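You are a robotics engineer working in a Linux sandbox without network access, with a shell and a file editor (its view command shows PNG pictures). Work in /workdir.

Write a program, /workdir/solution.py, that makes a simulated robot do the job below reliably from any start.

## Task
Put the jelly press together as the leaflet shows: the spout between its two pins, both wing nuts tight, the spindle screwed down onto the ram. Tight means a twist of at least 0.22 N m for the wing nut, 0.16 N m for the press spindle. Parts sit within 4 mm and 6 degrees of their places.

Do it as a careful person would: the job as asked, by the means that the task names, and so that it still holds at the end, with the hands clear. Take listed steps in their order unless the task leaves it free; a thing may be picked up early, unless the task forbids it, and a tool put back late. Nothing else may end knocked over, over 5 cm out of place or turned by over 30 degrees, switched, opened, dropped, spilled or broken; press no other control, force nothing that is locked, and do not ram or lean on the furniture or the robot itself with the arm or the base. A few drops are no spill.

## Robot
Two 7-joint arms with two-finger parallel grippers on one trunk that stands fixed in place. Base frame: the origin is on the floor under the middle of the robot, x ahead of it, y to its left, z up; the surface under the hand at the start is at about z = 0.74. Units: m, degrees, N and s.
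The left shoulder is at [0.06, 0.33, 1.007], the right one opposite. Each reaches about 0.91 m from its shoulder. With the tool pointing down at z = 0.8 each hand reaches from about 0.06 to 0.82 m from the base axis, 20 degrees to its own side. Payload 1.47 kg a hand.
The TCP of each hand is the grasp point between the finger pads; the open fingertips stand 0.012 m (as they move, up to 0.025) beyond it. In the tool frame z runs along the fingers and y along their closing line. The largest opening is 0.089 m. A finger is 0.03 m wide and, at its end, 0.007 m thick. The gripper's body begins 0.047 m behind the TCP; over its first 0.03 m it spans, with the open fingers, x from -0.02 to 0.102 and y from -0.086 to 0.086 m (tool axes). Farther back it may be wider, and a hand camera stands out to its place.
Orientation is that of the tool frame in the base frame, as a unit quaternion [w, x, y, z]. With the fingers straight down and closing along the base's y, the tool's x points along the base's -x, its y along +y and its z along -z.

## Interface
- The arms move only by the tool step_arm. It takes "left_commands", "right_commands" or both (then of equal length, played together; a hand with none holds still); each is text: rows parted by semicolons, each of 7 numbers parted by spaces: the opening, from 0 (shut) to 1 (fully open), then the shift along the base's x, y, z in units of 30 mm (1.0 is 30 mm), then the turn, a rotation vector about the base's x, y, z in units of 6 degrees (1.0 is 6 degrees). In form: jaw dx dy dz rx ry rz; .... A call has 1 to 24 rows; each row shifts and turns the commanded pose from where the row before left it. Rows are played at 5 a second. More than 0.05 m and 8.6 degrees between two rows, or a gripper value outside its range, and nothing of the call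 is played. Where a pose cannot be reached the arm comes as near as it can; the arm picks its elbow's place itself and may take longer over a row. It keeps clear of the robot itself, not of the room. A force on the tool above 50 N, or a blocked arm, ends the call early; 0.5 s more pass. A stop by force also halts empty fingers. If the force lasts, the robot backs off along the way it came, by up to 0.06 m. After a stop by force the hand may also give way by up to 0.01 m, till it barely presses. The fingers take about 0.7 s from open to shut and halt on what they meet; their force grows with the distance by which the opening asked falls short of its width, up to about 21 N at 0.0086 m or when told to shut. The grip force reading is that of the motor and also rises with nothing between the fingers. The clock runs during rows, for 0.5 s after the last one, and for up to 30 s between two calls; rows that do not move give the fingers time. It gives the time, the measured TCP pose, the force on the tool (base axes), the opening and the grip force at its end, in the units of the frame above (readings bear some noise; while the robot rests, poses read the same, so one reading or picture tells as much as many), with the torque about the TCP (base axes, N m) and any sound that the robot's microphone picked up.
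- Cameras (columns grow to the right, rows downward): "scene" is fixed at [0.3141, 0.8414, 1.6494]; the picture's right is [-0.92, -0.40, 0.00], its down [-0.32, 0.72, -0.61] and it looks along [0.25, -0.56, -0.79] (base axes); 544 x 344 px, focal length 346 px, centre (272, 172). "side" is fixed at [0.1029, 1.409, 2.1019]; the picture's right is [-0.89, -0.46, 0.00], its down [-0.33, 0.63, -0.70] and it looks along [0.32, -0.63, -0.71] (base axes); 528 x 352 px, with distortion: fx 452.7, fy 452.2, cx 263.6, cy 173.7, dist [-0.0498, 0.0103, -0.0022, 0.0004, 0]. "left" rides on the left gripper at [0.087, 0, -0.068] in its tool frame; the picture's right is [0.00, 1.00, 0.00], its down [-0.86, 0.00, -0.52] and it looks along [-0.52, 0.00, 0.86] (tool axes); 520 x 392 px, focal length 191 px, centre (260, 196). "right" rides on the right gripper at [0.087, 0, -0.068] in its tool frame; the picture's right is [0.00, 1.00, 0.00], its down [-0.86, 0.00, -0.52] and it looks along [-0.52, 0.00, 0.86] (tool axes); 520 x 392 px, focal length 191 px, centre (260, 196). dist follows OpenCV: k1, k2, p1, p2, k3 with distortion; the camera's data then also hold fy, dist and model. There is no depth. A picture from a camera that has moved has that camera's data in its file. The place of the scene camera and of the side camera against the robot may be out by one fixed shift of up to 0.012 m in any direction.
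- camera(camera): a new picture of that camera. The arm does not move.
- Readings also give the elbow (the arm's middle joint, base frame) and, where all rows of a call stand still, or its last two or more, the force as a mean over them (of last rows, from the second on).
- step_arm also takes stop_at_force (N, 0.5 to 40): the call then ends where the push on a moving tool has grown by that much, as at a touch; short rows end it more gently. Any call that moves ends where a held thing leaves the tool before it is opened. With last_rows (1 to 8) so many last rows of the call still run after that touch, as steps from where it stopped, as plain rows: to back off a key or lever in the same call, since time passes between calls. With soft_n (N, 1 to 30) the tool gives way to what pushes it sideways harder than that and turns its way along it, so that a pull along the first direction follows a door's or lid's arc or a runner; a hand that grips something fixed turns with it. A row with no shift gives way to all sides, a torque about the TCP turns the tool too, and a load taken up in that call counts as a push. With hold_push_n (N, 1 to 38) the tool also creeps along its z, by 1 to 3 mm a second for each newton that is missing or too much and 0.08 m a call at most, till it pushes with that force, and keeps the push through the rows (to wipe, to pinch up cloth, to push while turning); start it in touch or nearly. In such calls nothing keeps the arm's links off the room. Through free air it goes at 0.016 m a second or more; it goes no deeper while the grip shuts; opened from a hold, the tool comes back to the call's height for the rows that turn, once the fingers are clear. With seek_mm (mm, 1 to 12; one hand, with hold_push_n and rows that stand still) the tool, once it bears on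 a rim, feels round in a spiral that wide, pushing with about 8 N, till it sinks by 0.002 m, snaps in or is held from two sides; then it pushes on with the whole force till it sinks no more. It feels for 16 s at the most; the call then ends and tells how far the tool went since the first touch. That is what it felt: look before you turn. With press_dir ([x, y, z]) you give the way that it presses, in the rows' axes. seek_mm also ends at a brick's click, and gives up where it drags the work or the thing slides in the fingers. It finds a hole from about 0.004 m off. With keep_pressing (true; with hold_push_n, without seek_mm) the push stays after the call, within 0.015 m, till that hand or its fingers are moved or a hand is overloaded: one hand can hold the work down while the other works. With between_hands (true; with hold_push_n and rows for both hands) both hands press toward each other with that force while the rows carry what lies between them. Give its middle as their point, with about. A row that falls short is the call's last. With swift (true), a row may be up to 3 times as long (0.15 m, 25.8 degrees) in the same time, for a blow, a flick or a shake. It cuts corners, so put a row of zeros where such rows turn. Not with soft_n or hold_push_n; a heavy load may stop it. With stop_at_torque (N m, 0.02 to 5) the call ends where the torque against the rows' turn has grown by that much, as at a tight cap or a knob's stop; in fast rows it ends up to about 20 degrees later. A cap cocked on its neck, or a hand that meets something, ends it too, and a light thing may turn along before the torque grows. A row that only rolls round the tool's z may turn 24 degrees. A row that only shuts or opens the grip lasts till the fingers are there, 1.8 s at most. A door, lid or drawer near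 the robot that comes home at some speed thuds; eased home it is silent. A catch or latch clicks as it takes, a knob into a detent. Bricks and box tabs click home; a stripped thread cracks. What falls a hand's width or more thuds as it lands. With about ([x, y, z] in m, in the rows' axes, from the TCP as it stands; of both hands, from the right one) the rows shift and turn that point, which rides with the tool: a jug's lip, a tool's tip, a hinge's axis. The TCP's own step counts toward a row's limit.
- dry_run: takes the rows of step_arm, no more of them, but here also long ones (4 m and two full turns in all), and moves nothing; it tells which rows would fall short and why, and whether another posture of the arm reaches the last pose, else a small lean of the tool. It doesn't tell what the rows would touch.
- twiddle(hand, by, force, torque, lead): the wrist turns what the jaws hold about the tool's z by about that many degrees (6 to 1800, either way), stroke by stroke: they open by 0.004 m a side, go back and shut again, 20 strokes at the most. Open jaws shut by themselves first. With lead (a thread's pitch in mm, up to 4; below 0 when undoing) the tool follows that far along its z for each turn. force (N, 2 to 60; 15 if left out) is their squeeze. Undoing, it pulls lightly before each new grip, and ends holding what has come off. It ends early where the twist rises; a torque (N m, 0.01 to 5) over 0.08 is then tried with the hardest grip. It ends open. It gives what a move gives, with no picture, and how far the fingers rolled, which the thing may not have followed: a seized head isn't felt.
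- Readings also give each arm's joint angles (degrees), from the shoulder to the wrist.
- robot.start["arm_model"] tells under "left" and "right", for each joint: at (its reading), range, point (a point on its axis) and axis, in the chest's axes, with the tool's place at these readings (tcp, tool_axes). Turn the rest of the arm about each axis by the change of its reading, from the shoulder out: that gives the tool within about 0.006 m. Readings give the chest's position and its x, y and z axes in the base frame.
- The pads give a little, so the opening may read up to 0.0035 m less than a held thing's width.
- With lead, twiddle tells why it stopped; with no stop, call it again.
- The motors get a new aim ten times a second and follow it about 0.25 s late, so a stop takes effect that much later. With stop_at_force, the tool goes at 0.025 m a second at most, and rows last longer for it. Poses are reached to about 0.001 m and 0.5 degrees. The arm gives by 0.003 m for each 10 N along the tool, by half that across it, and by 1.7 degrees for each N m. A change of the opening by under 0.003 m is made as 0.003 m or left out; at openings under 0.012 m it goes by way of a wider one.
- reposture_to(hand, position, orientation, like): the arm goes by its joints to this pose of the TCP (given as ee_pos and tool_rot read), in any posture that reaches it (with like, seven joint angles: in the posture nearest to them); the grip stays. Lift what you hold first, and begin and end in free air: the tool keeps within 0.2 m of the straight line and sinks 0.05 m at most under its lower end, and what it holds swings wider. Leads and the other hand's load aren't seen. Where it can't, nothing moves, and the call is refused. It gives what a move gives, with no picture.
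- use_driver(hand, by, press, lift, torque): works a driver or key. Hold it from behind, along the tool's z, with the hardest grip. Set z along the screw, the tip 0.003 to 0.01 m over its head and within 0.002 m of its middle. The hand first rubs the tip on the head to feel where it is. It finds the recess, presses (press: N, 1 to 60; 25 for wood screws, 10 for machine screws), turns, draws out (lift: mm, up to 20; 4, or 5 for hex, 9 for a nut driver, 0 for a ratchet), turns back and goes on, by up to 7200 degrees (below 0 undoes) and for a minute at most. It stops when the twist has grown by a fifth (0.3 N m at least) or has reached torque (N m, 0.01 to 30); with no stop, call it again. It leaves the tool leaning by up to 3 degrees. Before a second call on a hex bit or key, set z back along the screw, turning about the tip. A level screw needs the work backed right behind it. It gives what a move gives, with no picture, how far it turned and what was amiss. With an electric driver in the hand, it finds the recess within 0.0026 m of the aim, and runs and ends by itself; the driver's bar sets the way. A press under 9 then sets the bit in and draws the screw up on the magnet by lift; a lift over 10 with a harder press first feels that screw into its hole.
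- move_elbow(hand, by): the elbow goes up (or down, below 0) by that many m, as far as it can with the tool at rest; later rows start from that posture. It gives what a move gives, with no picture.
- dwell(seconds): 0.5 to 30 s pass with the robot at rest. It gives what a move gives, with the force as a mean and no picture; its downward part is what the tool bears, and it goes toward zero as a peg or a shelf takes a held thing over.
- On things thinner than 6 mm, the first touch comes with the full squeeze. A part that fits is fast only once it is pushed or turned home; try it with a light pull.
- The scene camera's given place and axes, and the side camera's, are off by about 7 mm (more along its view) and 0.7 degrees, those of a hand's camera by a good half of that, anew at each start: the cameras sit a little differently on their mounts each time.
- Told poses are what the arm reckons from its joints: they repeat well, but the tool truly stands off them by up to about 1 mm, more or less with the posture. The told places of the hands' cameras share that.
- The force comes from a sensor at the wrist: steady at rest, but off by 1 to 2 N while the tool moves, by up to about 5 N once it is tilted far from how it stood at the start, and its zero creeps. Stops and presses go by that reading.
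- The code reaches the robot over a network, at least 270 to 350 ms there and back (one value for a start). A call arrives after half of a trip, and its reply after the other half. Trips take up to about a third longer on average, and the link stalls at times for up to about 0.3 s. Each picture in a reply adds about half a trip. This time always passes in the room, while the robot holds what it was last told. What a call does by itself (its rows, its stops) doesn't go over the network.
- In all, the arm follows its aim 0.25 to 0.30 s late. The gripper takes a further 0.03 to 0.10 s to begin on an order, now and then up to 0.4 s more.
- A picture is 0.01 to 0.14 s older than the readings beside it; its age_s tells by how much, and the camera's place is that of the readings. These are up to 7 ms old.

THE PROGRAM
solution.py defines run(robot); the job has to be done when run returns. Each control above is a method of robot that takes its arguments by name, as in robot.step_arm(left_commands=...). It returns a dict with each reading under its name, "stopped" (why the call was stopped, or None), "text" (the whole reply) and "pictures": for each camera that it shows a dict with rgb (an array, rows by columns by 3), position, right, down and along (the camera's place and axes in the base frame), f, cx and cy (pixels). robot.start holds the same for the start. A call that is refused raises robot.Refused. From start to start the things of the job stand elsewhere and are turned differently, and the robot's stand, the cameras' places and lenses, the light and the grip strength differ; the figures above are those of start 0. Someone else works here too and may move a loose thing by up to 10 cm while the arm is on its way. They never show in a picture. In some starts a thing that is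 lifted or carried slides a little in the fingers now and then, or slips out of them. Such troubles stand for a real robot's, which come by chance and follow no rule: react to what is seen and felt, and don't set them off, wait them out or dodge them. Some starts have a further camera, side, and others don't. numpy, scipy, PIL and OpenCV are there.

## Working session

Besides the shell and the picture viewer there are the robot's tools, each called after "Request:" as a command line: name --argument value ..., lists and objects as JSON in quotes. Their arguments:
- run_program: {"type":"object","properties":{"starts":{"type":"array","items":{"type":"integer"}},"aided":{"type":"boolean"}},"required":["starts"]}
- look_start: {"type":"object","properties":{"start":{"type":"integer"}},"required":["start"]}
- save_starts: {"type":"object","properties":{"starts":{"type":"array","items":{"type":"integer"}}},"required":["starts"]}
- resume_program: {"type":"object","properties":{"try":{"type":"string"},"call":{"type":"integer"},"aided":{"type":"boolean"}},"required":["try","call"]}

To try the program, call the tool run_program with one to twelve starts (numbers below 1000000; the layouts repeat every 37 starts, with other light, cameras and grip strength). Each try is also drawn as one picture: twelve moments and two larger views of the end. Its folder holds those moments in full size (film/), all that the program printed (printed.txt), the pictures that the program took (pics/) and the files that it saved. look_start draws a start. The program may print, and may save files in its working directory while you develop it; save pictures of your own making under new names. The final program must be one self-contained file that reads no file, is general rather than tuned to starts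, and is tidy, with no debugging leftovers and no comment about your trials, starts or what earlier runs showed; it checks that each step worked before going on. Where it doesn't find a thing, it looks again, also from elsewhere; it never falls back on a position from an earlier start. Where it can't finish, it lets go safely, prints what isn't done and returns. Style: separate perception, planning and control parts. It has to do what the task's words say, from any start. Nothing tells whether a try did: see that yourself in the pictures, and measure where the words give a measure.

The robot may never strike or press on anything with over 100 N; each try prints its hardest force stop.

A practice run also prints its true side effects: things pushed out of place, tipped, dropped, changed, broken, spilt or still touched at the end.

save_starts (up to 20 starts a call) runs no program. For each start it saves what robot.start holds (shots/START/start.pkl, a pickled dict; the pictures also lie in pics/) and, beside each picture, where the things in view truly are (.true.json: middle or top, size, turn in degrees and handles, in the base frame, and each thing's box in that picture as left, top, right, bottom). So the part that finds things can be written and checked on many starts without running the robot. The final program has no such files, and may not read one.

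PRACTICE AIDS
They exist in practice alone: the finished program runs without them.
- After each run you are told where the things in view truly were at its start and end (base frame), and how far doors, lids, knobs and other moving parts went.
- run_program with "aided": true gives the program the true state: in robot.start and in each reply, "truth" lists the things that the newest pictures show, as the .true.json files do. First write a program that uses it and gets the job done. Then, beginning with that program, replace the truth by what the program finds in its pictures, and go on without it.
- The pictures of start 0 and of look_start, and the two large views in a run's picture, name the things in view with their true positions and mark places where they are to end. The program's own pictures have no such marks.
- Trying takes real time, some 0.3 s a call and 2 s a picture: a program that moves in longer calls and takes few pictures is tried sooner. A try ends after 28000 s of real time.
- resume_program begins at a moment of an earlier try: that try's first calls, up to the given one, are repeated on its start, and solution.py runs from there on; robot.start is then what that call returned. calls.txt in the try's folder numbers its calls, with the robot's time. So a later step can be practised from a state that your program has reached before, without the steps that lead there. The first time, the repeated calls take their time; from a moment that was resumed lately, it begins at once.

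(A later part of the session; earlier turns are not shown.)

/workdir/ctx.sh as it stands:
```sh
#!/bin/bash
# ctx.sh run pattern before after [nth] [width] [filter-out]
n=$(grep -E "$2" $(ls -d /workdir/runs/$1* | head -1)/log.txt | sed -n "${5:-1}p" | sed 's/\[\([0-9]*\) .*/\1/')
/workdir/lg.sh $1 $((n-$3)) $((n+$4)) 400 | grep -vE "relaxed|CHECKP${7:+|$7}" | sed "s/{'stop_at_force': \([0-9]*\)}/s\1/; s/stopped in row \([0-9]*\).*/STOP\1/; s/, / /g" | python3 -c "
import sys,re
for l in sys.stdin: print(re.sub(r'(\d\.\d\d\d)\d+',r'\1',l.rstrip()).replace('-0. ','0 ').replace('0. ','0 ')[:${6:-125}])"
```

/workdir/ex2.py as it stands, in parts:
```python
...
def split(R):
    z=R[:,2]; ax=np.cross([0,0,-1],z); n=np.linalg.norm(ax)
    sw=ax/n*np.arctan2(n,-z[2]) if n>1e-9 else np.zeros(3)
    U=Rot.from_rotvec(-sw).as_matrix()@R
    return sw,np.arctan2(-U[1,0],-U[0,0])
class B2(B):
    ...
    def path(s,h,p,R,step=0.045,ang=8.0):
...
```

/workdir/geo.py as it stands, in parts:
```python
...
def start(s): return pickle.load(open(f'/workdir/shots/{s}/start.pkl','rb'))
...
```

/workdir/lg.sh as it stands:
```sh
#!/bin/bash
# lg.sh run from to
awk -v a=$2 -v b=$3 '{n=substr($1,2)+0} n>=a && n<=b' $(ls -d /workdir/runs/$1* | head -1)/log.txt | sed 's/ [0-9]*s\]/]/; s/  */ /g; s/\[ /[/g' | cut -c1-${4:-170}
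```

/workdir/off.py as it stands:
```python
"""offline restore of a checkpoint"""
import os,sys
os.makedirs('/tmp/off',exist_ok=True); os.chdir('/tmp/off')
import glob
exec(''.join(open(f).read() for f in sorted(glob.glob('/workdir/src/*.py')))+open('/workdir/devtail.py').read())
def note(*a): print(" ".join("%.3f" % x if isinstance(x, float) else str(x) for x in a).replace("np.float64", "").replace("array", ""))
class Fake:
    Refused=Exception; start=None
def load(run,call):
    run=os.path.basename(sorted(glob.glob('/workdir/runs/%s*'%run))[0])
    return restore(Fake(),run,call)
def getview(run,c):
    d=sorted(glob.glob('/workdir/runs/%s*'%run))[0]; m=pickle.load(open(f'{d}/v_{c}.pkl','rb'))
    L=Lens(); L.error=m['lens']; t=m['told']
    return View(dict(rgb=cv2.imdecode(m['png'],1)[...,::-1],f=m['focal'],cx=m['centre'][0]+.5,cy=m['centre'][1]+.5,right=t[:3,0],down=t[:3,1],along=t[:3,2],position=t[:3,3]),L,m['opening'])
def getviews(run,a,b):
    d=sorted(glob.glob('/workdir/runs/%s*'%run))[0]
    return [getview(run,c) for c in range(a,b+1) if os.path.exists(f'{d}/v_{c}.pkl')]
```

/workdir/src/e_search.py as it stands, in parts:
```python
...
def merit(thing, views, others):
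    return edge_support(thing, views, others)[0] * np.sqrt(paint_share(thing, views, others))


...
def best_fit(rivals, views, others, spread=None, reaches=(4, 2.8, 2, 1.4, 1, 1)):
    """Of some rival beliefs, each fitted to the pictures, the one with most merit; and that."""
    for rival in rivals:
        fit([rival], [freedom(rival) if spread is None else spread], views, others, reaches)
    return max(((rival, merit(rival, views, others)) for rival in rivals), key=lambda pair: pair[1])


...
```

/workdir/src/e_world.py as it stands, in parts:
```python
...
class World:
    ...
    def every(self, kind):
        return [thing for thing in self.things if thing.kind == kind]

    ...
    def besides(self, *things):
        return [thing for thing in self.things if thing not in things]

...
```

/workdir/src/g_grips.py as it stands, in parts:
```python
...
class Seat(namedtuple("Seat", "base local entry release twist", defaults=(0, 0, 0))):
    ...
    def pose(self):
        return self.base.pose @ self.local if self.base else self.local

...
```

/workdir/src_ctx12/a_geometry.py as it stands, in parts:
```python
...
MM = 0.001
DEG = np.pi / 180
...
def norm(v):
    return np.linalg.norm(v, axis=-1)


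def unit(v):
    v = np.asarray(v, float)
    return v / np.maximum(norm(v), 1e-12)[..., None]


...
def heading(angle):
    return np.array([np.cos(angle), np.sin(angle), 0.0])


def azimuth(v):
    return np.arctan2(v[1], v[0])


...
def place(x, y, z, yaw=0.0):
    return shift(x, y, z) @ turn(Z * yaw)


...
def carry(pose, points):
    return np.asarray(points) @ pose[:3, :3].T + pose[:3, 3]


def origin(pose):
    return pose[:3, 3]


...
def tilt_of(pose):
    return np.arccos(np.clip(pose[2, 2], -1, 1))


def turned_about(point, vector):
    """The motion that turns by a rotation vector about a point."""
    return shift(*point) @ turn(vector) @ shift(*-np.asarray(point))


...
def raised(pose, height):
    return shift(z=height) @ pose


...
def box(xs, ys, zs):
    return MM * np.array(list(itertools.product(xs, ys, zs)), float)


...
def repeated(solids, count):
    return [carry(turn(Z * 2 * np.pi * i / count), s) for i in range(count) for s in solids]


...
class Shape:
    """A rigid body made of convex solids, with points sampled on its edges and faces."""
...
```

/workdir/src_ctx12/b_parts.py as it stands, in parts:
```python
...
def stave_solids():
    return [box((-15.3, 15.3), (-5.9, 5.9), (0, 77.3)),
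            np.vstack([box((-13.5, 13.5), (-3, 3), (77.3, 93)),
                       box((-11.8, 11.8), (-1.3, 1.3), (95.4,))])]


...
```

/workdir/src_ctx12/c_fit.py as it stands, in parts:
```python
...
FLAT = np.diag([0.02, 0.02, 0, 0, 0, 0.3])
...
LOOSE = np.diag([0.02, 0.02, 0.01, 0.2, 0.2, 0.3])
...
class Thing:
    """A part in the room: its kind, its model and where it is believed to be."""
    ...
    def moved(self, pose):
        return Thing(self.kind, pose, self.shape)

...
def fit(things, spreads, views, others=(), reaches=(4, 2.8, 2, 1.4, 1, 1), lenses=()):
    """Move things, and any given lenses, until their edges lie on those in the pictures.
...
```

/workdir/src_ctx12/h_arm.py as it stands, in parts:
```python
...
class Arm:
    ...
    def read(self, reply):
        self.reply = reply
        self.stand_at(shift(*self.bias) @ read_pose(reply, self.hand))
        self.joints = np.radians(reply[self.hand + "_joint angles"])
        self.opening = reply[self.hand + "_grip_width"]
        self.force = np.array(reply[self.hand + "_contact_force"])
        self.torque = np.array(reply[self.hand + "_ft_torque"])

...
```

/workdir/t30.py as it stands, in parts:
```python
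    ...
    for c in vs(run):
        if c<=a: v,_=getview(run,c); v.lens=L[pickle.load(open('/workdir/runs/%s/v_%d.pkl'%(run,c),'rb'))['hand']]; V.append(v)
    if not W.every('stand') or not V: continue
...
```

Request:
resume_program --try "042_start358" --call 449 --aided true

```text
start 358: the program ran to its end; ended at 1115 s after 26 calls; force stops 0; side effects: none; picture: runs/046_start358/film.png
truly, at the start (base frame, m): jelly press stand middle [0.583, 0.192, 0.835], turned -89.0 degrees; juice pan middle [0.444, 0.543, 0.75], turned 67.0 degrees; socket ring middle [0.689, 0.44, 0.749], turned -77.0 degrees; oak stave middle [0.339, 0.085, 0.787], turned -55.0 degrees; oak stave middle [0.427, 0.037, 0.787], turned -19.0 degrees; oak stave middle [0.427, -0.304, 0.787], turned -121.0 degrees; oak stave middle [0.326, -0.06, 0.787], turned 127.0 degrees; oak stave middle [0.444, 0.154, 0.787], turned 82.0 degrees; oak stave middle [0.516, -0.084, 0.787], turned -108.0 degrees; oak stave middle [0.385, -0.096, 0.795], turned -90.0 degrees; oak stave middle [0.726, -0.105, 0.787], turned -113.0 degrees; oak stave middle [0.353, -0.303, 0.787], turned -164.0 degrees; basket hoop middle [0.612, -0.069, 0.748], turned -93.0 degrees; wooden ram middle [0.763, 0.619, 0.788], turned 122.0 degrees; press yoke middle [0.39, 0.191, 0.751], turned -92.0 degrees; thick washer middle [0.501, -0.2, 0.758], turned -90.0 degrees
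truly, at the end (base frame, m): jelly press stand middle [0.583, 0.192, 0.835], turned -89.0 degrees; juice pan middle [0.568, 0.191, 0.782], turned -89.0 degrees; socket ring middle [0.585, 0.191, 0.785], turned -89.0 degrees; oak stave middle [0.608, 0.237, 0.828], turned -29.0 degrees; oak stave middle [0.573, 0.243, 0.828], turned -169.0 degrees; oak stave middle [0.53, 0.189, 0.828], turned 91.0 degrees; oak stave middle [0.541, 0.224, 0.828], turned 51.0 degrees; oak stave middle [0.575, 0.138, 0.828], turned -9.0 degrees; oak stave middle [0.611, 0.146, 0.828], turned -149.0 degrees; oak stave middle [0.543, 0.156, 0.828], turned -49.0 degrees; oak stave middle [0.632, 0.21, 0.828], turned 111.0 degrees; oak stave middle [0.633, 0.174, 0.828], turned 71.0 degrees; basket hoop middle [0.584, 0.19, 0.825], turned -129.0 degrees; wooden ram middle [0.763, 0.619, 0.788], turned 122.0 degrees; press yoke middle [0.39, 0.191, 0.751], turned -92.0 degrees; thick washer middle [0.501, -0.2, 0.758], turned -90.0 degrees
start hoop [([587.0, 187.0, 847.0], 16)] staves 28/4 28/2 28/4 28/5 28/4 28/3 28/4 28/5 28/4
w 0.0164 [2.  0.7 1.1]
held 0 hoop [([587.0, 188.0, 844.0], 15)] staves 28/4 28/4 28/5 28/5 28/3 28/1 28/4 28/5 28/5
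open hoop [([586.0, 187.0, 844.0], 15)] staves 28/4 28/4 28/5 28/4 28/3 28/2 28/4 28/5 28/5
w 0.0164 [1.9 1.  0. ]
None [ 0.4  0.  -2. ]
held 8 hoop [([586.0, 187.0, 850.0], 15)] staves 28/3 28/4 28/5 28/4 28/2 35/1 28/3 28/4 28/4
open hoop [([586.0, 187.0, 850.0], 15)] staves 28/3 28/3 28/4 28/4 28/2 28/2 28/4 28/4 28/4
w 0.0164 [-0.1  0.2 -0.8]
None [ 0.4  0.2 -2. ]
held 12 hoop [([586.0, 187.0, 863.0], 15)] staves 28/1 28/3 28/3 28/3 28/2 39/1 28/1 28/2 28/2
open hoop [([584.0, 190.0, 825.0], 3)] staves 28/4 28/4 28/4 28/4 28/4 28/4 28/4 28/4 28/4
end hoop [([584.0, 190.0, 825.0], 3)] staves 28/4 28/4 28/4 28/4 28/4 28/4 28/4 28/4 28/4
```

```bash
cd /workdir && export OMP_NUM_THREADS=1; cat > t52.py <<'E'
exec(open('/workdir/off.py').read())
j=load('042_start358',449); W=j.world; h,=W.every('hoop'); vs=getviews('045_start358',450,460); print(len(vs))
ring,=W.every('ring'); o=W.besides(h)
for lean in (0,3.5):
    oo=[t if t.kind!='stave' else t.moved(turned_about(origin(t.pose)+7*MM*Z, np.cross(unit((t.middle-ring.middle)*(1,1,0)),Z)*lean*DEG)@t.pose) for t in o]
    t0=time.process_time(); R=[]
    for depth in (0,8,16,24,32,40):
        for tilt in ([0] if depth==0 else [0,depth/62/2,depth/62][:3-(depth>20)]):
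            for az in (range(0,360,40) if tilt else [0]):
                t=h.moved(turned_about(h.middle-depth*MM*Z,np.cross(Z,heading(az*DEG))*tilt)@raised(h.pose,-depth*MM)); R.append((merit(t,vs,oo),depth,round(tilt/DEG),az,t))
    R.sort(key=lambda r:-r[0]); print(len(R),[(round(r[0],2),)+r[1:4] for r in R[:6]])
    b,v=best_fit([r[4] for r in R[:4]],vs,oo,LOOSE/2); print(lean,v,b.middle,tilt_of(b.pose)/DEG,'low side',azimuth(b.pose[:3,2])/DEG,time.process_time()-t0)
E
python t52.py; grep -l "hoop does not look" runs/*/printed.txt
```

```text
4
69 [(np.float64(0.19), 24, 11, 320), (np.float64(0.19), 16, 7, 320), (np.float64(0.18), 24, 11, 280), (np.float64(0.18), 16, 7, 280), (np.float64(0.18), 24, 11, 240), (np.float64(0.18), 24, 11, 0)]
0 0.24846350733179287 [0.583 0.192 0.843] 11.963037642863437 low side -79.99679299214846 2.4135086809999997
69 [(np.float64(0.22), 24, 11, 320), (np.float64(0.22), 24, 11, 280), (np.float64(0.22), 24, 11, 0), (np.float64(0.21), 16, 0, 0), (np.float64(0.21), 16, 7, 280), (np.float64(0.21), 24, 0, 0)]
3.5 0.29225972766275593 [0.583 0.192 0.843] 12.362893922470665 low side -77.92115990941542 2.3612098919999998
runs/036_start241/printed.txt
runs/040_start342/printed.txt
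runs/042_start358/printed.txt
```

```bash
cd /workdir && for r in 036_start241 040_start342; do echo == $r; ./ctx.sh $r "hoop does not look" 14 12 1 150 "w88\|recheck\|relax\|repost" | grep -v "^--"; done; grep -c "SEATED hoop True" runs/0{36,37,38,39,40,41,42}*/log.txt | grep -v ":0" | wc -l
```

```text
== 036_start241
[301] . l 9x[0 0 30 0 0 0.] s15 p [667.8 43.4 803. ] F [0.6 0.6 -1.1] T [-0.03 0.12 -0.01] w4.8 g26
[302] inhand hoop 0.660 0.700 [-0.7 -0.3 -0.4] [0.3 -0.2 0.2]
[303] . l 22x[20.3 180.8 132.8 -0.3 0 -100.4] p [688.7 224.1 935.8] F [0.6 0.4 -0.6] T [-0.04 0.04 -0.01] w4.8 g26
[304] inhand hoop 0.670 0.680 [0 -0.1 0.2] [0.1 0.1 0 ]
[304] confirm ring 0.610 [0.446 0.291 0.001] 0.610 [0.523 0.289 0.229] [0 0 0.027]
[304] off [0.734 -0.603 45.822] [-0.287 -0.454 0.356]
[305] . l 3x[0.3 0.2 0 0.5 -0.1 -0.4] p [688.8 224.3 935.6] F [0.5 0.8 -1.0] T [-0.09 0.02 0.0] w4.8 g26
[306] . l 4x[0.2 0 -7.4 0 -0.2 0.3] s4 p [689.5 223.8 928.2] F [0.2 0.3 -0.8] T [-0.01 -0.02 0.0] w4.8 g26
[307] inhand hoop 0.650 0.660 [0 0 0.2] [0.2 0 0 ]
[307] confirm ring 0.590 [0.139 -0.002 0.002] 0.600 [0.241 -0.056 0.453] [0 0 0.035]
[307] off [0.437 0.748 38.017] [0.549 -0.084 -0.176]
[308] . l 3x[-0.6 0.4 0 -0.2 0.5 0.2] p [688.5 224.7 928.7] F [0.4 0.4 -0.9] T [-0.03 0.0 -0.01] w4.8 g26
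[309] . l 6x[0.4 -0.5 -17.1 -0.1 0.2 -0.2] s4 p [689. 224.5 911. ] F [0.0 0.2 -0.8] T [-0.01 -0.05 0.0] w4.8 g27
[310] inhand hoop 0.650 0.660 [0 0 0.2] [0.1 0 0 ]
[310] confirm ring 0.610 [-0.141 0.047 0.001] 0.610 [-0.134 0.034 0.09 ] [0 0 0.005]
[310] off [-0.517 -0.153 21.272] [-0.164 -0.071 -0.154]
[311] . l 3x[0.2 -0.3 0.9 0.1 -0.1 0.2] s4 p [689.4 223.6 912. ] F [0.4 0.4 -1.1] T [-0.03 0.01 0.0] w4.8 g27
[312] . l 10x[0 0 -11.7 0 0 0 ] s4 p [689.2 223.8 899.9] F [0.5 0.0 -0.6] T [0.02 0.03 0.0] w4.8 g26
[312] LEFT -0.390
[313] . l 3x[0 0 0 0 0 0.] p [689.4 223.7 900.2] F [0.7 0.1 0.1] T [-0.01 0.11 0.0] w13.9 g0
[314] . l 5x[0 0 18.5 0 0 0 ] p [689.3 224.3 919.1] F [0.5 0.2 -0.2] T [-0.01 0.08 0.0] w13.9 g0
[315] confirm hoop 0.070 [0.031 0.007 0 ] 0.080 [0.154 -0.335 -0.657] [0.025 1.056 -0.141]
[315] SEATED hoop False [0 0 0.] [0 0 0.]
[315] LOST the hoop does not look seated
[316] . l 8x[-51.5 -29.6 61.1 0.1 -0.7 15.1] p [637.7 194.2 979.8] F [0.3 0.0 -0.3] T [0.01 0.05 -0.01] w88.8 g0
[318] . l 16x[-28.3 9.1 -0.1 -0.1 0 -94.8] p [608.8 203.5 980 ] F [0.1 0.1 0.1] T [-0.01 0.02 -0.01] w88.8 g0
[320] . l 7x[0 0 80 0 0 0.] p [609. 203.7 1059.6] F [0.4 0.4 -0.1] T [-0.04 0.06 -0.01] w88.8 g0
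[321] . l reposture_to {'position': [0.609 0.203 1.059] 'orientation': [0.003 -0.215 0.977 -0.001] 'like': [12.890 17.140 0.0 80.001 -0.041 82.497 -14
[322] . l 22x[21.1 18.1 0 0 0 155.7] p [630.2 222.4 1059.3] F [0.6 0.3 -0.3] T [-0.03 0.1 0.0] w88.8 g0
[323] . l 13x[7.5 6.5 -79.3 -0.2 -0.4 59.1] p [637.4 229. 980.3] F [0.4 0.6 0.1] T [-0.08 0.06 0.0] w88.8 g0
[324] recheck stand 0.310 0.330 [0.278 0.424 0 ]
[324] recheck ring 0.410 0.430 [0.166 -0.434 0.381]
[324] recheck pan 0.370 0.440 [0.911 -0.136 0.673]
[324] recheck stave 0.310 0.380 [-3.494 2.199 0.689]
[324] recheck stave 0.270 0.400 [-2.292 -4.211 -0.242]
[324] recheck stave 0.240 0.330 [0.66 -4.741 -0.132]
[324] recheck stave 0.320 0.390 [1.735 3.594 -0.28 ]
[324] recheck stave 0.210 0.270 [4.332 -0.573 -1.07 ]
[324] recheck stave 0.270 0.360 [2.824 1.289 -0.026]
[324] recheck stave 0.270 0.330 [3.559 -3.279 0.731]
[324] recheck stave 0.310 0.370 [-0.322 0.804 0.036]
[324] recheck stave 0.240 0.360 [-1.854 4.491 -0.017]
[324] found hoop [((0.34) ([0.629 0.206 0.852]) 15) ((0.05) ([0.693 0.239 0.804]) 75)]
[324] TAKE left stave [0.577 0.215 0.827] tilt 0 lean 10 width 0.012 opening 0.034
[325] . l 6x[-61.2 -12.3 0 -9.8 3. 25.9] p [575.5 217. 979.8] F [0.2 0.5 -0.1] T [-0.06 0.02 -0.02] w33.6 g0
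[326] confirm stave 0.270 [-0.224 -0.08 0 ] 0.300 [-0.668 -0.9 0.045] [0 0 -2.514]
[327] . l 7x[0.5 -0.9 -67.7 -0.1 0.2 0.2] p [576.8 215.6 912.5] F [0.2 0.4 0.4] T [-0.03 0.03 0.0] w33.6 g0
== 040_start342
[430] inhand hoop 0.630 0.650 [-0.8 -0.1 0.2] [0.1 -0.2 0.4]
[431] . l 19x[-35.2 274.3 185. 0 -0.3 -39. ] p [595.8 236.1 987.3] F [-0.4 0.0 -0.7] T [0.05 -0.05 0.0] w4.8 g26
[432] inhand hoop 0.610 0.650 [-0.1 -0.1 0.2] [0.2 0 0 ]
[432] confirm ring 0.450 [-0.102 -0.117 -0.001] 0.440 [-0.286 -0.222 -0.497] [0 0 0.003]
[432] off [1.077 0.212 95.738] [0.118 -0.069 0.098]
[433] . l 3x[-0.9 0.3 0 -0.1 0.1 -0.1] p [594.9 236.1 987.8] F [-0.2 0.0 -1.1] T [0.05 -0.02 0.01] w4.8 g26
[434] . l 14x[0 0.3 -58.3 -0.2 0 0 ] s4 p [594.5 236.7 929.3] F [-0.1 0.5 -0.4] T [-0.03 0.01 0.01] w4.8 g26
[435] inhand hoop 0.580 0.640 [0.1 -0.3 0.4] [0.6 0.3 0 ]
[435] confirm ring 0.530 [-0.061 0.279 -0.001] 0.530 [-0.163 0.288 -0.353] [0 0 0.012]
[435] off [-0.207 0.052 37.959] [0.477 -0.237 0.114]
[436] . l 3x[0.5 0.1 0 -0.3 0.4 -0.1] p [595. 236.4 928.8] F [-0.1 -0.2 -0.6] T [0.07 -0.01 0.01] w4.8 g26
[437] . l 6x[0 0.4 -15.8 0.2 -0.2 0.1] s4 p [594.9 236.4 913.5] F [-0.3 0.1 -0.5] T [0.03 -0.03 0.01] w4.8 g26
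[438] inhand hoop 0.620 0.620 [0 0 0.] [0 0.1 0 ]
[438] confirm ring 0.520 [0.272 0.123 -0.001] 0.520 [0.263 0.044 -0.31 ] [0 0 0.008]
[438] off [0.138 -0.532 22.461] [-0.21 -0.107 -0.135]
[439] . l 3x[0 0.4 -0.2 0.2 0 0.1] s4 p [595. 237.2 913.4] F [-0.2 -0.2 -0.2] T [0.07 -0.03 0.02] w4.8 g26
[440] . l 9x[0 0 -10.2 0 0 0 ] s4 p [595.2 237.4 902.7] F [-0.2 -0.1 -0.3] T [0.06 -0.01 0.01] w4.8 g26
[440] LEFT -0.516
[441] . l 4x[0.2 -2.9 -0.1 5.1 0.3 0 ] p [595.9 234.3 902.7] F [-0.5 0.2 -0.2] T [-0.02 -0.07 0.01] w4.8 g26
[442] . l 3x[0 0 0 0 0 0.] p [595.8 234.3 902.7] F [-0.5 0.2 0.5] T [-0.04 -0.07 0.0] w14.0 g0
[443] . l 5x[0 0 19.4 0 0 0 ] p [594.9 234. 921.9] F [-0.4 0.0 0.3] T [-0.01 -0.06 -0.01] w14.0 g0
[444] confirm hoop 0.070 [-0.015 -0.002 0.003] 0.090 [0.346 0.332 0.188] [0.297 -1.291 -0.855]
[444] SEATED hoop False [0 0 0.] [0 0 0.]
[444] LOST the hoop does not look seated
[445] . l 13x[12.9 -41. 58.1 -4.7 -2.7 55.5] p [607.6 193.1 980.3] F [0.0 0.2 0.0] T [-0.03 -0.01 0.0] w88.8 g0
[447] . l 19x[-0.1 -35. -0.4 0.2 0.3 -120.2] p [608.1 157.8 979.8] F [-0.2 0.3 0.4] T [-0.05 -0.02 0.0] w88.8 g0
[449] . l 16x[-28.3 9.1 0.1 -0.1 0.2 -94.9] p [579.3 167.3 979.8] F [0.1 0.3 0.6] T [-0.05 0.03 0.0] w88.8 g0
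[450] recheck yoke 0.600 0.610 [-0.294 0.113 0 ]
[450] found hoop [((0.19) ([0.599 0.177 0.853]) 14)]
[451] . l 21x[-279.3 382.2 99.8 -0.2 0.2 104.6] p [300.4 549. 1079.9] F [0.0 -0.2 0.4] T [0.02 0.0 0.0] w88.8 g0
[453] . l 4x[-0.6 0.3 -0.1 0 0.1 0.5] p [300.4 549. 1079.9] F [-0.1 -0.2 0.4] T [0.02 0.0 0.0] w88.8 g0
[454] . r 4x[0.6 0.3 0.5 0.3 0.1 -0.1] p [299.2 -549.7 1080.1] F [-0.4 -0.5 0.9] T [0.07 -0.04 0.0] w88.8 g0
[456] . r 4x[0.5 0 -0.1 -0.1 0.1 -0.1] p [300.3 -549.5 1080 ] F [-0.1 -0.6 0.7] T [0.08 0.01 0.01] w88.8 g0
47
```

```bash
cd /workdir && cat > hx.sh <<'E'
#!/bin/bash
# hx.sh along lateral tip down yaw
cat > /workdir/solution.py <<P
import numpy as np
def run(robot):
    a,b,t,d,y=$1,$2,$3,$4,${5:-0}
    ac=np.array([-0.927,-0.374,0]); lat=np.cross([0,0,1],ac)
    rv=lat*t+[0,0,y]; sh=ac*a+lat*b+np.cross(np.radians(lat*t),[0,0,31.])-[0,0,d]+np.cross(np.radians([0,0,y]),-62.2*ac)
    def row(j,s,r): return "%f %f %f %f %f %f %f"%(j,*(s/30),*(r/6))
    z=np.zeros(3)
    r=robot.step_arm(left_commands=";".join([row(0,sh/2,rv/2)]*2+[row(0,z,z)]*4)); print(r["left_ee_pos"],r["left_contact_force"])
    robot.step_arm(left_commands=";".join([row(0.157,z,z)]*3))
    robot.step_arm(left_commands=";".join([row(0.157,np.array([0,0,10.]),z)]*3))
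P
E
./hx.sh 1 1.5 5.6 0
```

```text
(no output)
```

Request:
resume_program --try "042_start358" --call 445

```text
start 358: the program ran to its end; ended at 1059 s after 3 calls; force stops 0; side effects: none; picture: runs/047_start358/film.png
truly, at the start (base frame, m): jelly press stand middle [0.583, 0.192, 0.835], turned -89.0 degrees; juice pan middle [0.444, 0.543, 0.75], turned 67.0 degrees; socket ring middle [0.689, 0.44, 0.749], turned -77.0 degrees; oak stave middle [0.339, 0.085, 0.787], turned -55.0 degrees; oak stave middle [0.427, 0.037, 0.787], turned -19.0 degrees; oak stave middle [0.427, -0.304, 0.787], turned -121.0 degrees; oak stave middle [0.326, -0.06, 0.787], turned 127.0 degrees; oak stave middle [0.444, 0.154, 0.787], turned 82.0 degrees; oak stave middle [0.516, -0.084, 0.787], turned -108.0 degrees; oak stave middle [0.385, -0.096, 0.795], turned -90.0 degrees; oak stave middle [0.726, -0.105, 0.787], turned -113.0 degrees; oak stave middle [0.353, -0.303, 0.787], turned -164.0 degrees; basket hoop middle [0.612, -0.069, 0.748], turned -93.0 degrees; wooden ram middle [0.763, 0.619, 0.788], turned 122.0 degrees; press yoke middle [0.39, 0.191, 0.751], turned -92.0 degrees; thick washer middle [0.501, -0.2, 0.758], turned -90.0 degrees
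truly, at the end (base frame, m): jelly press stand middle [0.583, 0.192, 0.835], turned -89.0 degrees; juice pan middle [0.569, 0.191, 0.782], turned -89.0 degrees; socket ring middle [0.586, 0.191, 0.785], turned -89.0 degrees; oak stave middle [0.609, 0.238, 0.828], turned -29.0 degrees; oak stave middle [0.574, 0.243, 0.828], turned -169.0 degrees; oak stave middle [0.53, 0.19, 0.828], turned 91.0 degrees; oak stave middle [0.542, 0.224, 0.828], turned 51.0 degrees; oak stave middle [0.575, 0.138, 0.828], turned -9.0 degrees; oak stave middle [0.612, 0.146, 0.828], turned -149.0 degrees; oak stave middle [0.543, 0.155, 0.828], turned -49.0 degrees; oak stave middle [0.635, 0.211, 0.828], turned 111.0 degrees; oak stave middle [0.635, 0.174, 0.828], turned 71.0 degrees; basket hoop middle [0.587, 0.187, 0.849], turned -129.0 degrees; wooden ram middle [0.763, 0.619, 0.788], turned 122.0 degrees; press yoke middle [0.39, 0.191, 0.751], turned -92.0 degrees; thick washer middle [0.501, -0.2, 0.758], turned -90.0 degrees
[0.638, 0.2103, 0.9015] [0.3, 0.3, -1.4]
```

```bash
cd /workdir && ./hx.sh 1 -1.5 5.6 0
```

```text
(no output)
```

Request:
resume_program --try "042_start358" --call 445

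```text
start 358: the program ran to its end; ended at 1059 s after 3 calls; force stops 0; side effects: none; picture: runs/048_start358/film.png
truly, at the start (base frame, m): jelly press stand middle [0.583, 0.192, 0.835], turned -89.0 degrees; juice pan middle [0.444, 0.543, 0.75], turned 67.0 degrees; socket ring middle [0.689, 0.44, 0.749], turned -77.0 degrees; oak stave middle [0.339, 0.085, 0.787], turned -55.0 degrees; oak stave middle [0.427, 0.037, 0.787], turned -19.0 degrees; oak stave middle [0.427, -0.304, 0.787], turned -121.0 degrees; oak stave middle [0.326, -0.06, 0.787], turned 127.0 degrees; oak stave middle [0.444, 0.154, 0.787], turned 82.0 degrees; oak stave middle [0.516, -0.084, 0.787], turned -108.0 degrees; oak stave middle [0.385, -0.096, 0.795], turned -90.0 degrees; oak stave middle [0.726, -0.105, 0.787], turned -113.0 degrees; oak stave middle [0.353, -0.303, 0.787], turned -164.0 degrees; basket hoop middle [0.612, -0.069, 0.748], turned -93.0 degrees; wooden ram middle [0.763, 0.619, 0.788], turned 122.0 degrees; press yoke middle [0.39, 0.191, 0.751], turned -92.0 degrees; thick washer middle [0.501, -0.2, 0.758], turned -90.0 degrees
truly, at the end (base frame, m): jelly press stand middle [0.583, 0.192, 0.835], turned -89.0 degrees; juice pan middle [0.569, 0.191, 0.782], turned -89.0 degrees; socket ring middle [0.586, 0.191, 0.785], turned -89.0 degrees; oak stave middle [0.609, 0.238, 0.828], turned -29.0 degrees; oak stave middle [0.574, 0.243, 0.828], turned -169.0 degrees; oak stave middle [0.531, 0.19, 0.828], turned 91.0 degrees; oak stave middle [0.542, 0.224, 0.828], turned 51.0 degrees; oak stave middle [0.576, 0.139, 0.828], turned -9.0 degrees; oak stave middle [0.612, 0.146, 0.828], turned -149.0 degrees; oak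 stave middle [0.544, 0.156, 0.828], turned -49.0 degrees; oak stave middle [0.633, 0.21, 0.828], turned 111.0 degrees; oak stave middle [0.634, 0.174, 0.828], turned 71.0 degrees; basket hoop middle [0.586, 0.19, 0.825], turned -129.0 degrees; wooden ram middle [0.763, 0.619, 0.788], turned 122.0 degrees; press yoke middle [0.39, 0.191, 0.751], turned -92.0 degrees; thick washer middle [0.501, -0.2, 0.758], turned -90.0 degrees
[0.6369, 0.2131, 0.9015] [0.3, 0.3, -1.4]
```

```bash
cd /workdir && ./hx.sh 1 0 7.9 -5
```

```text
(no output)
```

Request:
resume_program --try "042_start358" --call 445

```text
start 358: the program ran to its end; ended at 1059 s after 3 calls; force stops 0; side effects: none; picture: runs/049_start358/film.png
truly, at the start (base frame, m): jelly press stand middle [0.583, 0.192, 0.835], turned -89.0 degrees; juice pan middle [0.444, 0.543, 0.75], turned 67.0 degrees; socket ring middle [0.689, 0.44, 0.749], turned -77.0 degrees; oak stave middle [0.339, 0.085, 0.787], turned -55.0 degrees; oak stave middle [0.427, 0.037, 0.787], turned -19.0 degrees; oak stave middle [0.427, -0.304, 0.787], turned -121.0 degrees; oak stave middle [0.326, -0.06, 0.787], turned 127.0 degrees; oak stave middle [0.444, 0.154, 0.787], turned 82.0 degrees; oak stave middle [0.516, -0.084, 0.787], turned -108.0 degrees; oak stave middle [0.385, -0.096, 0.795], turned -90.0 degrees; oak stave middle [0.726, -0.105, 0.787], turned -113.0 degrees; oak stave middle [0.353, -0.303, 0.787], turned -164.0 degrees; basket hoop middle [0.612, -0.069, 0.748], turned -93.0 degrees; wooden ram middle [0.763, 0.619, 0.788], turned 122.0 degrees; press yoke middle [0.39, 0.191, 0.751], turned -92.0 degrees; thick washer middle [0.501, -0.2, 0.758], turned -90.0 degrees
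truly, at the end (base frame, m): jelly press stand middle [0.583, 0.192, 0.835], turned -89.0 degrees; juice pan middle [0.569, 0.191, 0.782], turned -89.0 degrees; socket ring middle [0.586, 0.191, 0.785], turned -89.0 degrees; oak stave middle [0.61, 0.239, 0.828], turned -29.0 degrees; oak stave middle [0.574, 0.243, 0.828], turned -169.0 degrees; oak stave middle [0.531, 0.19, 0.828], turned 91.0 degrees; oak stave middle [0.542, 0.224, 0.828], turned 51.0 degrees; oak stave middle [0.575, 0.137, 0.828], turned -9.0 degrees; oak stave middle [0.612, 0.146, 0.828], turned -149.0 degrees; oak stave middle [0.543, 0.156, 0.828], turned -49.0 degrees; oak stave middle [0.634, 0.21, 0.828], turned 111.0 degrees; oak stave middle [0.634, 0.174, 0.828], turned 71.0 degrees; basket hoop middle [0.588, 0.188, 0.847], turned -128.0 degrees; wooden ram middle [0.763, 0.619, 0.788], turned 122.0 degrees; press yoke middle [0.39, 0.191, 0.751], turned -92.0 degrees; thick washer middle [0.501, -0.2, 0.758], turned -90.0 degrees
[0.6367, 0.2116, 0.9065] [0.3, 0.1, -0.9]
```

```bash
cd /workdir && cat > solution.py <<'E'
import numpy as np
def run(robot):
    ac=np.array([-0.927,-0.374,0]); lat=np.cross([0,0,1],ac); z=np.zeros(3)
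    def row(j,s,r): return "%f %f %f %f %f %f %f"%(j,*(s/30),*(r/6))
    def state(tag):
        tr=robot.camera(camera="left")["truth"]; tr=tr["things"] if isinstance(tr,dict) else tr
        h=[x for x in tr if "hoop" in x["name"]]; c=np.array([0.5837,0.1905])
        az=lambda x: np.degrees(np.arctan2(*(np.array(x["centre"][:2])-c)[::-1]))
        st=sorted([x for x in tr if "stave" in x["name"]],key=az)
        print(tag,[(x["centre"],x["tilt"]) for x in h]," ".join("%.0f:%.1f/%s"%(az(x),np.linalg.norm(np.array(x["centre"][:2])-c)*1e3,x["tilt"]) for x in st))
        return st
    print(state("445")[0])
    def go(s,r=z): robot.step_arm(left_commands=";".join([row(0,s/2,r/2)]*2+[row(0,z,z)]*4))
    go(np.array([0,0,15.])); state("up")
    go(np.array([0,0,-15.])); state("down")
    rv=lat*5.6; go(ac+np.cross(np.radians(rv),[0,0,31.]),rv); state("tipped")
    go(lat*2); state("lat+2")
    go(-lat*4); state("lat-2")
    go(lat*2); state("back")
E
```

```text
(no output)
```

Request:
resume_program --try "042_start358" --call 445 --aided true

```text
start 358: the program ran to its end; ended at 1069 s after 13 calls; force stops 0; side effects: jp hoop is still touched; picture: runs/050_start358/film.png
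truly, at the start (base frame, m): jelly press stand middle [0.583, 0.192, 0.835], turned -89.0 degrees; juice pan middle [0.444, 0.543, 0.75], turned 67.0 degrees; socket ring middle [0.689, 0.44, 0.749], turned -77.0 degrees; oak stave middle [0.339, 0.085, 0.787], turned -55.0 degrees; oak stave middle [0.427, 0.037, 0.787], turned -19.0 degrees; oak stave middle [0.427, -0.304, 0.787], turned -121.0 degrees; oak stave middle [0.326, -0.06, 0.787], turned 127.0 degrees; oak stave middle [0.444, 0.154, 0.787], turned 82.0 degrees; oak stave middle [0.516, -0.084, 0.787], turned -108.0 degrees; oak stave middle [0.385, -0.096, 0.795], turned -90.0 degrees; oak stave middle [0.726, -0.105, 0.787], turned -113.0 degrees; oak stave middle [0.353, -0.303, 0.787], turned -164.0 degrees; basket hoop middle [0.612, -0.069, 0.748], turned -93.0 degrees; wooden ram middle [0.763, 0.619, 0.788], turned 122.0 degrees; press yoke middle [0.39, 0.191, 0.751], turned -92.0 degrees; thick washer middle [0.501, -0.2, 0.758], turned -90.0 degrees
truly, at the end (base frame, m): jelly press stand middle [0.583, 0.192, 0.835], turned -89.0 degrees; juice pan middle [0.569, 0.191, 0.782], turned -89.0 degrees; socket ring middle [0.586, 0.191, 0.785], turned -89.0 degrees; oak stave middle [0.61, 0.24, 0.828], turned -29.0 degrees; oak stave middle [0.573, 0.246, 0.827], turned -169.0 degrees; oak stave middle [0.528, 0.189, 0.828], turned 92.0 degrees; oak stave middle [0.54, 0.226, 0.827], turned 51.0 degrees; oak stave middle [0.575, 0.136, 0.827], turned -9.0 degrees; oak stave middle [0.613, 0.143, 0.827], turned -149.0 degrees; oak stave middle [0.542, 0.155, 0.828], turned -49.0 degrees; oak stave middle [0.636, 0.211, 0.828], turned 112.0 degrees; oak stave middle [0.637, 0.173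, 0.827], turned 71.0 degrees; basket hoop middle [0.584, 0.189, 0.87], turned -128.0 degrees; wooden ram middle [0.763, 0.619, 0.788], turned 122.0 degrees; press yoke middle [0.39, 0.191, 0.751], turned -92.0 degrees; thick washer middle [0.501, -0.2, 0.758], turned -90.0 degrees
445 [([0.585, 0.189, 0.877], 0)] -178:55.7/0 -139:55.4/0 -99:55.2/0 -58:55.8/0 -18:56.1/0 21:56.2/0 61:56.5/0 101:56.5/0 141:56.3/0
{'name': 'oak stave', 'centre': [0.528, 0.189, 0.827], 'size': [0.031, 0.012, 0.095], 'yaw': 92.0, 'tilt': 0, 'foot_top_z': [0.78, 0.875]}
up [([0.585, 0.189, 0.891], 0)] -178:55.7/0 -139:55.4/0 -99:55.2/0 -58:55.8/0 -18:56.1/0 21:56.2/0 61:56.5/0 101:56.5/0 141:56.3/0
down [([0.585, 0.189, 0.876], 0)] -178:55.7/0 -139:55.4/0 -99:55.2/0 -58:55.8/0 -18:56.1/0 21:56.2/0 61:56.5/0 101:56.5/0 141:56.3/0
tipped [([0.584, 0.188, 0.871], 6)] -178:55.7/0 -139:55.4/0 -99:55.2/0 -58:55.8/0 -18:56.1/0 21:56.2/1 62:56.1/1 101:56.5/0 141:56.3/0
lat+2 [([0.585, 0.186, 0.87], 6)] -178:54.7/1 -139:55.4/0 -99:55.2/0 -58:55.8/0 -18:56.1/0 21:56.2/1 62:55.2/2 101:55.5/2 141:54.9/1
lat-2 [([0.583, 0.19, 0.87], 6)] -178:55.7/0 -140:54.8/0 -99:55.2/0 -58:55.0/1 -18:54.8/1 21:56.2/1 62:56.1/0 101:56.5/0 141:56.3/0
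back [([0.584, 0.189, 0.87], 6)] -178:55.7/1 -140:54.8/0 -99:55.2/0 -58:55.8/0 -18:56.1/0 21:56.2/1 62:56.1/1 101:56.5/0 141:56.3/0
```

```bash
cd /workdir && export OMP_NUM_THREADS=1; sed -n '/^class Thing/,/^def /p' src/*.py | head -50; grep -n "^FLAT\|^LOOSE\|^UPWARD\|^ROUND" src/*.py; grep -n "def repeated" -A5 src/*.py; cat > t53.py <<'E'
exec(open('/workdir/off.py').read())
import re
crown=Shape(repeated([carry(place(56,0,4,90*DEG),s/MM)*MM for s in [box((-15.3, 15.3), (-5.9, 5.9), (60, 77.3)),stave_solids()[1]]],9),2.5*MM)
for f in sorted(glob.glob('/workdir/runs/0[34]*/log.txt')):
    L=open(f).read(); run=f.split('/')[-2]
    for m in re.finditer(r'SEATED hoop (\w+)',L):
        cs=re.findall(r'\[(\d+) \d+s\] confirm ring',L[:m.start()])[-2:]; out=[]
        for c in map(int,cs):
            if not os.path.exists('/workdir/runs/%s/v_%d.pkl'%(run,c)): continue
            d=pickle.load(open('/workdir/runs/%s/v_%d.pkl'%(run,c),'rb')); v=getview(run,c); T=[Thing(k,p) for k,p in d['after']]
            h,=[t for t in T if t.kind=='hoop']; r,=[t for t in T if t.kind=='ring']
            cr=Thing('stave',r.pose,crown); h2=h.moved(h.pose); o=[t for t in T if t.kind=='stand']
            fit([h2,cr],[FLAT,FLAT],[v],o,(2.8,2,1.4,1,1,1))
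            ac=unit((h.middle-origin(v.tool))*(1,1,0)); B=np.array([ac,np.cross(Z,ac)])
            a=B@(origin(h2.pose)-origin(h.pose))/MM; b=B@(origin(cr.pose)-origin(r.pose))/MM
            out.append("h %5.1f %5.1f c %5.1f %5.1f D %5.1f %5.1f"%(*a,*b,*(a-b)))
        print(run[:3],run[9:],m.group(1)[0],' | '.join(out))
E
python t53.py
```

```text
class Thing:
    """A part in the room: its kind, its model and where it is believed to be."""

    def __init__(self, kind, pose, shape=None):
        self.kind, self.pose = kind, pose
        self.shape = shape or SHAPES[kind]
        self.fitted = False

    @property
    def middle(self):
        return carry(self.pose, self.shape.middle)

    @property
    def cloud(self):
        return carry(self.pose, self.shape.cloud)

    def moved(self, pose):
        return Thing(self.kind, pose, self.shape)

    def entry(self, starts, ends, grow=-0.3 * MM):
        """The share of each way, from start to end, after which it enters the thing; else 1."""
        starts = np.broadcast_to(starts, ends.shape)
        ways, offsets = ends - starts, self.middle - starts
        along = np.clip(np.sum(ways * offsets, 1) / np.sum(ways * ways, 1), 0, 1)
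        near = norm(ways * along[:, None] - offsets) < self.shape.radius + abs(grow)
        shares = np.ones(len(ends))
        if near.any():
            back = inverse(self.pose)
            shares[near] = self.shape.entry(carry(back, starts[near]), carry(back, ends[near]), grow)
        return shares


def ground_under(things, points, top=TABLE + 0.06):
src/c_fit.py:13:FLAT = np.diag([0.02, 0.02, 0, 0, 0, 0.3])
src/c_fit.py:14:ROUND = np.diag([0.02, 0.02, 0, 0, 0, 0])
src/c_fit.py:15:LOOSE = np.diag([0.02, 0.02, 0.01, 0.2, 0.2, 0.3])
src/c_fit.py:16:UPWARD = np.diag([0, 0, MM, 0, 0, 0])
src/a_geometry.py:145:def repeated(solids, count):
src/a_geometry.py-146-    return [carry(turn(Z * 2 * np.pi * i / count), s) for i in range(count) for s in solids]
src/a_geometry.py-147-
src/a_geometry.py-148-
src/a_geometry.py-149-Edges = namedtuple("Edges", "points along first second sharp")
src/a_geometry.py-150-Faces = namedtuple("Faces", "points normals")
036 222 T h   0.0  -0.0 c  -0.2  -0.2 D   0.2   0.2 | h  -0.0  -0.0 c  -0.1  -0.3 D   0.1   0.2
036 223 T h  -0.1  -0.0 c  -0.1  -0.3 D   0.0   0.2 | h  -0.1  -0.0 c  -0.2  -0.2 D   0.1   0.2
036 229 T h  -0.1   0.0 c  -0.2   0.2 D   0.1  -0.2 | h  -0.1   0.0 c  -0.1   0.2 D   0.1  -0.1
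036 238 T h   0.0  -0.0 c  -0.4   0.5 D   0.4  -0.5 | h  -0.0   0.0 c  -0.3   0.4 D   0.3  -0.4
036 241 F h  -0.0   0.0 c  -0.2  -0.0 D   0.2   0.0 | h  -0.0   0.0 c  -0.3  -0.0 D   0.3   0.0
037 241 T h  -0.0   0.0 c  -0.2  -0.0 D   0.2   0.0 | h  -0.0   0.0 c  -0.2   0.1 D   0.2  -0.0
038 259 T h   0.0   0.0 c  -0.1   0.1 D   0.1  -0.1 | h   0.0   0.0 c  -0.2   0.2 D   0.2  -0.2
038 261 T h  -0.0  -0.0 c  -0.1   0.0 D   0.1  -0.0 | h  -0.0  -0.0 c  -0.2   0.1 D   0.1  -0.1
038 270 T h  -0.1   0.0 c  -0.1  -0.1 D   0.0   0.1 | h  -0.1   0.0 c  -0.1  -0.0 D   0.0   0.0
038 276 T h  -0.0  -0.0 c  -0.3  -0.4 D   0.3   0.4 | h  -0.0  -0.0 c  -0.5  -0.6 D   0.4   0.6
038 282 T h  -0.0   0.0 c  -0.3   0.1 D   0.3  -0.1 | h  -0.0  -0.0 c  -0.2   0.2 D   0.1  -0.2
038 291 T h  -0.0  -0.0 c   0.1  -0.1 D  -0.1   0.1 | h  -0.0  -0.0 c   0.1  -0.2 D  -0.1   0.2
038 295 T h  -0.0  -0.0 c  -0.0  -0.4 D  -0.0   0.4 | h  -0.0  -0.0 c  -0.1  -0.3 D   0.1   0.3
039 296 T h  -0.2  -0.1 c  -0.1  -0.3 D  -0.0   0.2 | h  -0.1  -0.0 c  -0.3  -0.2 D   0.2   0.2
039 307 T h  -0.0  -0.0 c  -0.4  -0.0 D   0.3   0.0 | h  -0.0  -0.0 c  -0.3  -0.1 D   0.3   0.1
039 310 T h  -0.0   0.0 c  -0.1   0.2 D   0.1  -0.2 | h  -0.0   0.0 c  -0.2  -0.0 D   0.2   0.0
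039 312 T h  -0.1  -0.0 c  -0.2  -0.2 D   0.1   0.1 | h  -0.1  -0.0 c  -0.2  -0.1 D   0.1   0.1
039 315 T h   0.0  -0.0 c   0.2   0.2 D  -0.2  -0.2 | h  -0.0  -0.0 c   0.1   0.2 D  -0.1  -0.2
039 319 T h  -0.0   0.0 c  -0.0  -0.1 D  -0.0   0.1 | h   0.0  -0.0 c   0.0  -0.1 D  -0.0   0.1
039 322 T h  -0.0   0.0 c  -0.0  -0.2 D   0.0   0.2 | h   0.0   0.0 c  -0.1  -0.1 D   0.1   0.1
039 328 T h  -0.0  -0.0 c  -0.0  -0.3 D   0.0   0.3 | h   0.0  -0.0 c  -0.2  -0.3 D   0.2   0.3
039 330 T h  -0.1   0.0 c  -0.3   0.2 D   0.2  -0.2 | h   0.0   0.0 c  -0.4   0.1 D   0.4  -0.1
040 336 T h  -0.0  -0.0 c  -0.3   0.2 D   0.3  -0.2 | h   0.0  -0.0 c  -0.1  -0.0 D   0.1   0.0
040 337 T h   0.0   0.0 c  -0.1  -0.3 D   0.1   0.3 | h   0.0   0.0 c  -0.1  -0.3 D   0.1   0.3
040 341 T h   0.0   0.0 c  -0.4  -0.4 D   0.4   0.4 | h   0.0  -0.0 c  -0.4  -0.4 D   0.4   0.4
040 342 F h  -0.0   0.0 c  -0.4   0.1 D   0.3  -0.0 | h  -0.0  -0.0 c  -0.3   0.1 D   0.3  -0.1
040 343 T h  -0.0  -0.0 c   0.1   0.1 D  -0.1  -0.1 | h  -0.0   0.0 c  -0.0   0.2 D   0.0  -0.1
040 344 T h  -0.0   0.0 c  -0.3   0.2 D   0.2  -0.1 | h  -0.0   0.0 c  -0.1   0.2 D   0.1  -0.2
040 351 T h   0.0  -0.0 c  -0.2  -0.3 D   0.2   0.2 | h   0.0  -0.0 c  -0.4  -0.3 D   0.4   0.3
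040 354 T h  -0.1   0.0 c  -0.2  -0.1 D   0.1   0.1 | h  -0.0   0.0 c  -0.2  -0.0 D   0.2   0.0
040 357 T h  -0.1  -0.0 c   0.0  -0.2 D  -0.1   0.1 | h  -0.0   0.0 c  -0.1  -0.0 D   0.1   0.0
041 336 T h   0.0  -0.0 c  -0.2   0.3 D   0.2  -0.3 | h   0.0   0.0 c  -0.3   0.2 D   0.3  -0.2
041 338 T h  -0.0   0.0 c   0.2   0.4 D  -0.2  -0.3 | h  -0.0   0.0 c   0.2   0.2 D  -0.2  -0.2
041 342 T h  -0.0  -0.0 c  -0.3  -0.2 D   0.3   0.2 | h  -0.0  -0.0 c  -0.3  -0.2 D   0.3   0.2
041 345 T h  -0.1   0.0 c  -0.4   0.0 D   0.3  -0.0 | h  -0.0   0.0 c  -0.2   0.0 D   0.2   0.0
041 348 T h  -0.0  -0.0 c  -0.2  -0.4 D   0.2   0.4 | h  -0.0  -0.0 c  -0.1  -0.3 D   0.1   0.3
041 355 T h  -0.0   0.0 c  -0.5  -0.1 D   0.4   0.1 | h  -0.0  -0.0 c  -0.4  -0.1 D   0.3   0.1
041 357 T h  -0.1  -0.0 c  -0.1  -0.3 D   0.1   0.3 | h  -0.0   0.0 c  -0.1  -0.3 D   0.1   0.3
041 361 T h  -0.1  -0.0 c  -0.2  -0.3 D   0.1   0.3 | h  -0.0  -0.0 c  -0.3  -0.4 D   0.2   0.3
041 364 T h  -0.0  -0.0 c  -0.3  -0.3 D   0.3   0.3 | h  -0.0  -0.0 c  -0.3  -0.2 D   0.3   0.2
041 368 T h  -0.1   0.0 c   0.0   0.4 D  -0.2  -0.3 | h  -0.0  -0.0 c   0.1   0.4 D  -0.2  -0.4
042 335 T h  -0.0   0.0 c  -0.4  -0.3 D   0.4   0.3 | h  -0.0   0.0 c  -0.3  -0.4 D   0.2   0.4
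042 339 T h  -0.0  -0.0 c  -0.1  -0.2 D   0.0   0.2 | h  -0.0  -0.0 c  -0.1  -0.2 D   0.1   0.2
042 342 T h  -0.1  -0.0 c  -0.2   0.1 D   0.1  -0.1 | h  -0.1  -0.0 c  -0.2  -0.1 D   0.1   0.1
042 346 T h  -0.1   0.0 c  -0.3  -0.1 D   0.2   0.1 | h  -0.1  -0.0 c  -0.2  -0.2 D   0.1   0.2
042 353 T h  -0.0   0.0 c   0.1   0.0 D  -0.1   0.0 | h  -0.0   0.0 c  -0.1   0.0 D   0.0   0.0
042 358 F h  -0.0  -0.0 c  -0.4  -0.3 D   0.4   0.2 | h  -0.0  -0.0 c  -0.4  -0.3 D   0.4   0.3
042 361 T h   0.0  -0.1 c   0.0   0.3 D   0.0  -0.4 | h  -0.0   0.0 c   0.0   0.4 D  -0.0  -0.4
042 362 T h  -0.2  -0.0 c  -0.3  -0.3 D   0.1   0.2 | h  -0.0  -0.0 c  -0.3   0.1 D   0.3  -0.1
042 365 T h  -0.1   0.0 c  -0.6  -0.1 D   0.5   0.1 | h  -0.0  -0.0 c  -0.7  -0.2 D   0.7   0.2
```

```bash
cd /workdir && ./hx.sh -0.7 -1.2 5.6 0
```

```text
(no output)
```

Request:
resume_program --try "042_start358" --call 445

```text
start 358: the program ran to its end; ended at 1059 s after 3 calls; force stops 0; side effects: none; picture: runs/051_start358/film.png
truly, at the start (base frame, m): jelly press stand middle [0.583, 0.192, 0.835], turned -89.0 degrees; juice pan middle [0.444, 0.543, 0.75], turned 67.0 degrees; socket ring middle [0.689, 0.44, 0.749], turned -77.0 degrees; oak stave middle [0.339, 0.085, 0.787], turned -55.0 degrees; oak stave middle [0.427, 0.037, 0.787], turned -19.0 degrees; oak stave middle [0.427, -0.304, 0.787], turned -121.0 degrees; oak stave middle [0.326, -0.06, 0.787], turned 127.0 degrees; oak stave middle [0.444, 0.154, 0.787], turned 82.0 degrees; oak stave middle [0.516, -0.084, 0.787], turned -108.0 degrees; oak stave middle [0.385, -0.096, 0.795], turned -90.0 degrees; oak stave middle [0.726, -0.105, 0.787], turned -113.0 degrees; oak stave middle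 [0.353, -0.303, 0.787], turned -164.0 degrees; basket hoop middle [0.612, -0.069, 0.748], turned -93.0 degrees; wooden ram middle [0.763, 0.619, 0.788], turned 122.0 degrees; press yoke middle [0.39, 0.191, 0.751], turned -92.0 degrees; thick washer middle [0.501, -0.2, 0.758], turned -90.0 degrees
truly, at the end (base frame, m): jelly press stand middle [0.583, 0.192, 0.835], turned -89.0 degrees; juice pan middle [0.569, 0.191, 0.782], turned -89.0 degrees; socket ring middle [0.586, 0.191, 0.785], turned -89.0 degrees; oak stave middle [0.611, 0.24, 0.827], turned -29.0 degrees; oak stave middle [0.573, 0.246, 0.827], turned -169.0 degrees; oak stave middle [0.528, 0.19, 0.827], turned 92.0 degrees; oak stave middle [0.54, 0.226, 0.827], turned 51.0 degrees; oak stave middle [0.575, 0.136, 0.827], turned -9.0 degrees; oak stave middle [0.613, 0.143, 0.827], turned -149.0 degrees; oak stave middle [0.542, 0.154, 0.827], turned -49.0 degrees; oak stave middle [0.636, 0.211, 0.827], turned 112.0 degrees; oak stave middle [0.637, 0.173, 0.827], turned 72.0 degrees; basket hoop middle [0.586, 0.19, 0.865], turned -128.0 degrees; wooden ram middle [0.763, 0.619, 0.788], turned 122.0 degrees; press yoke middle [0.39, 0.191, 0.751], turned -92.0 degrees; thick washer middle [0.501, -0.2, 0.758], turned -90.0 degrees
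[0.6386, 0.2138, 0.9015] [0.4, 0.3, -1.4]
```

```bash
cd /workdir && ./hx.sh -0.7 -1.2 0 -4
```

```text
(no output)
```

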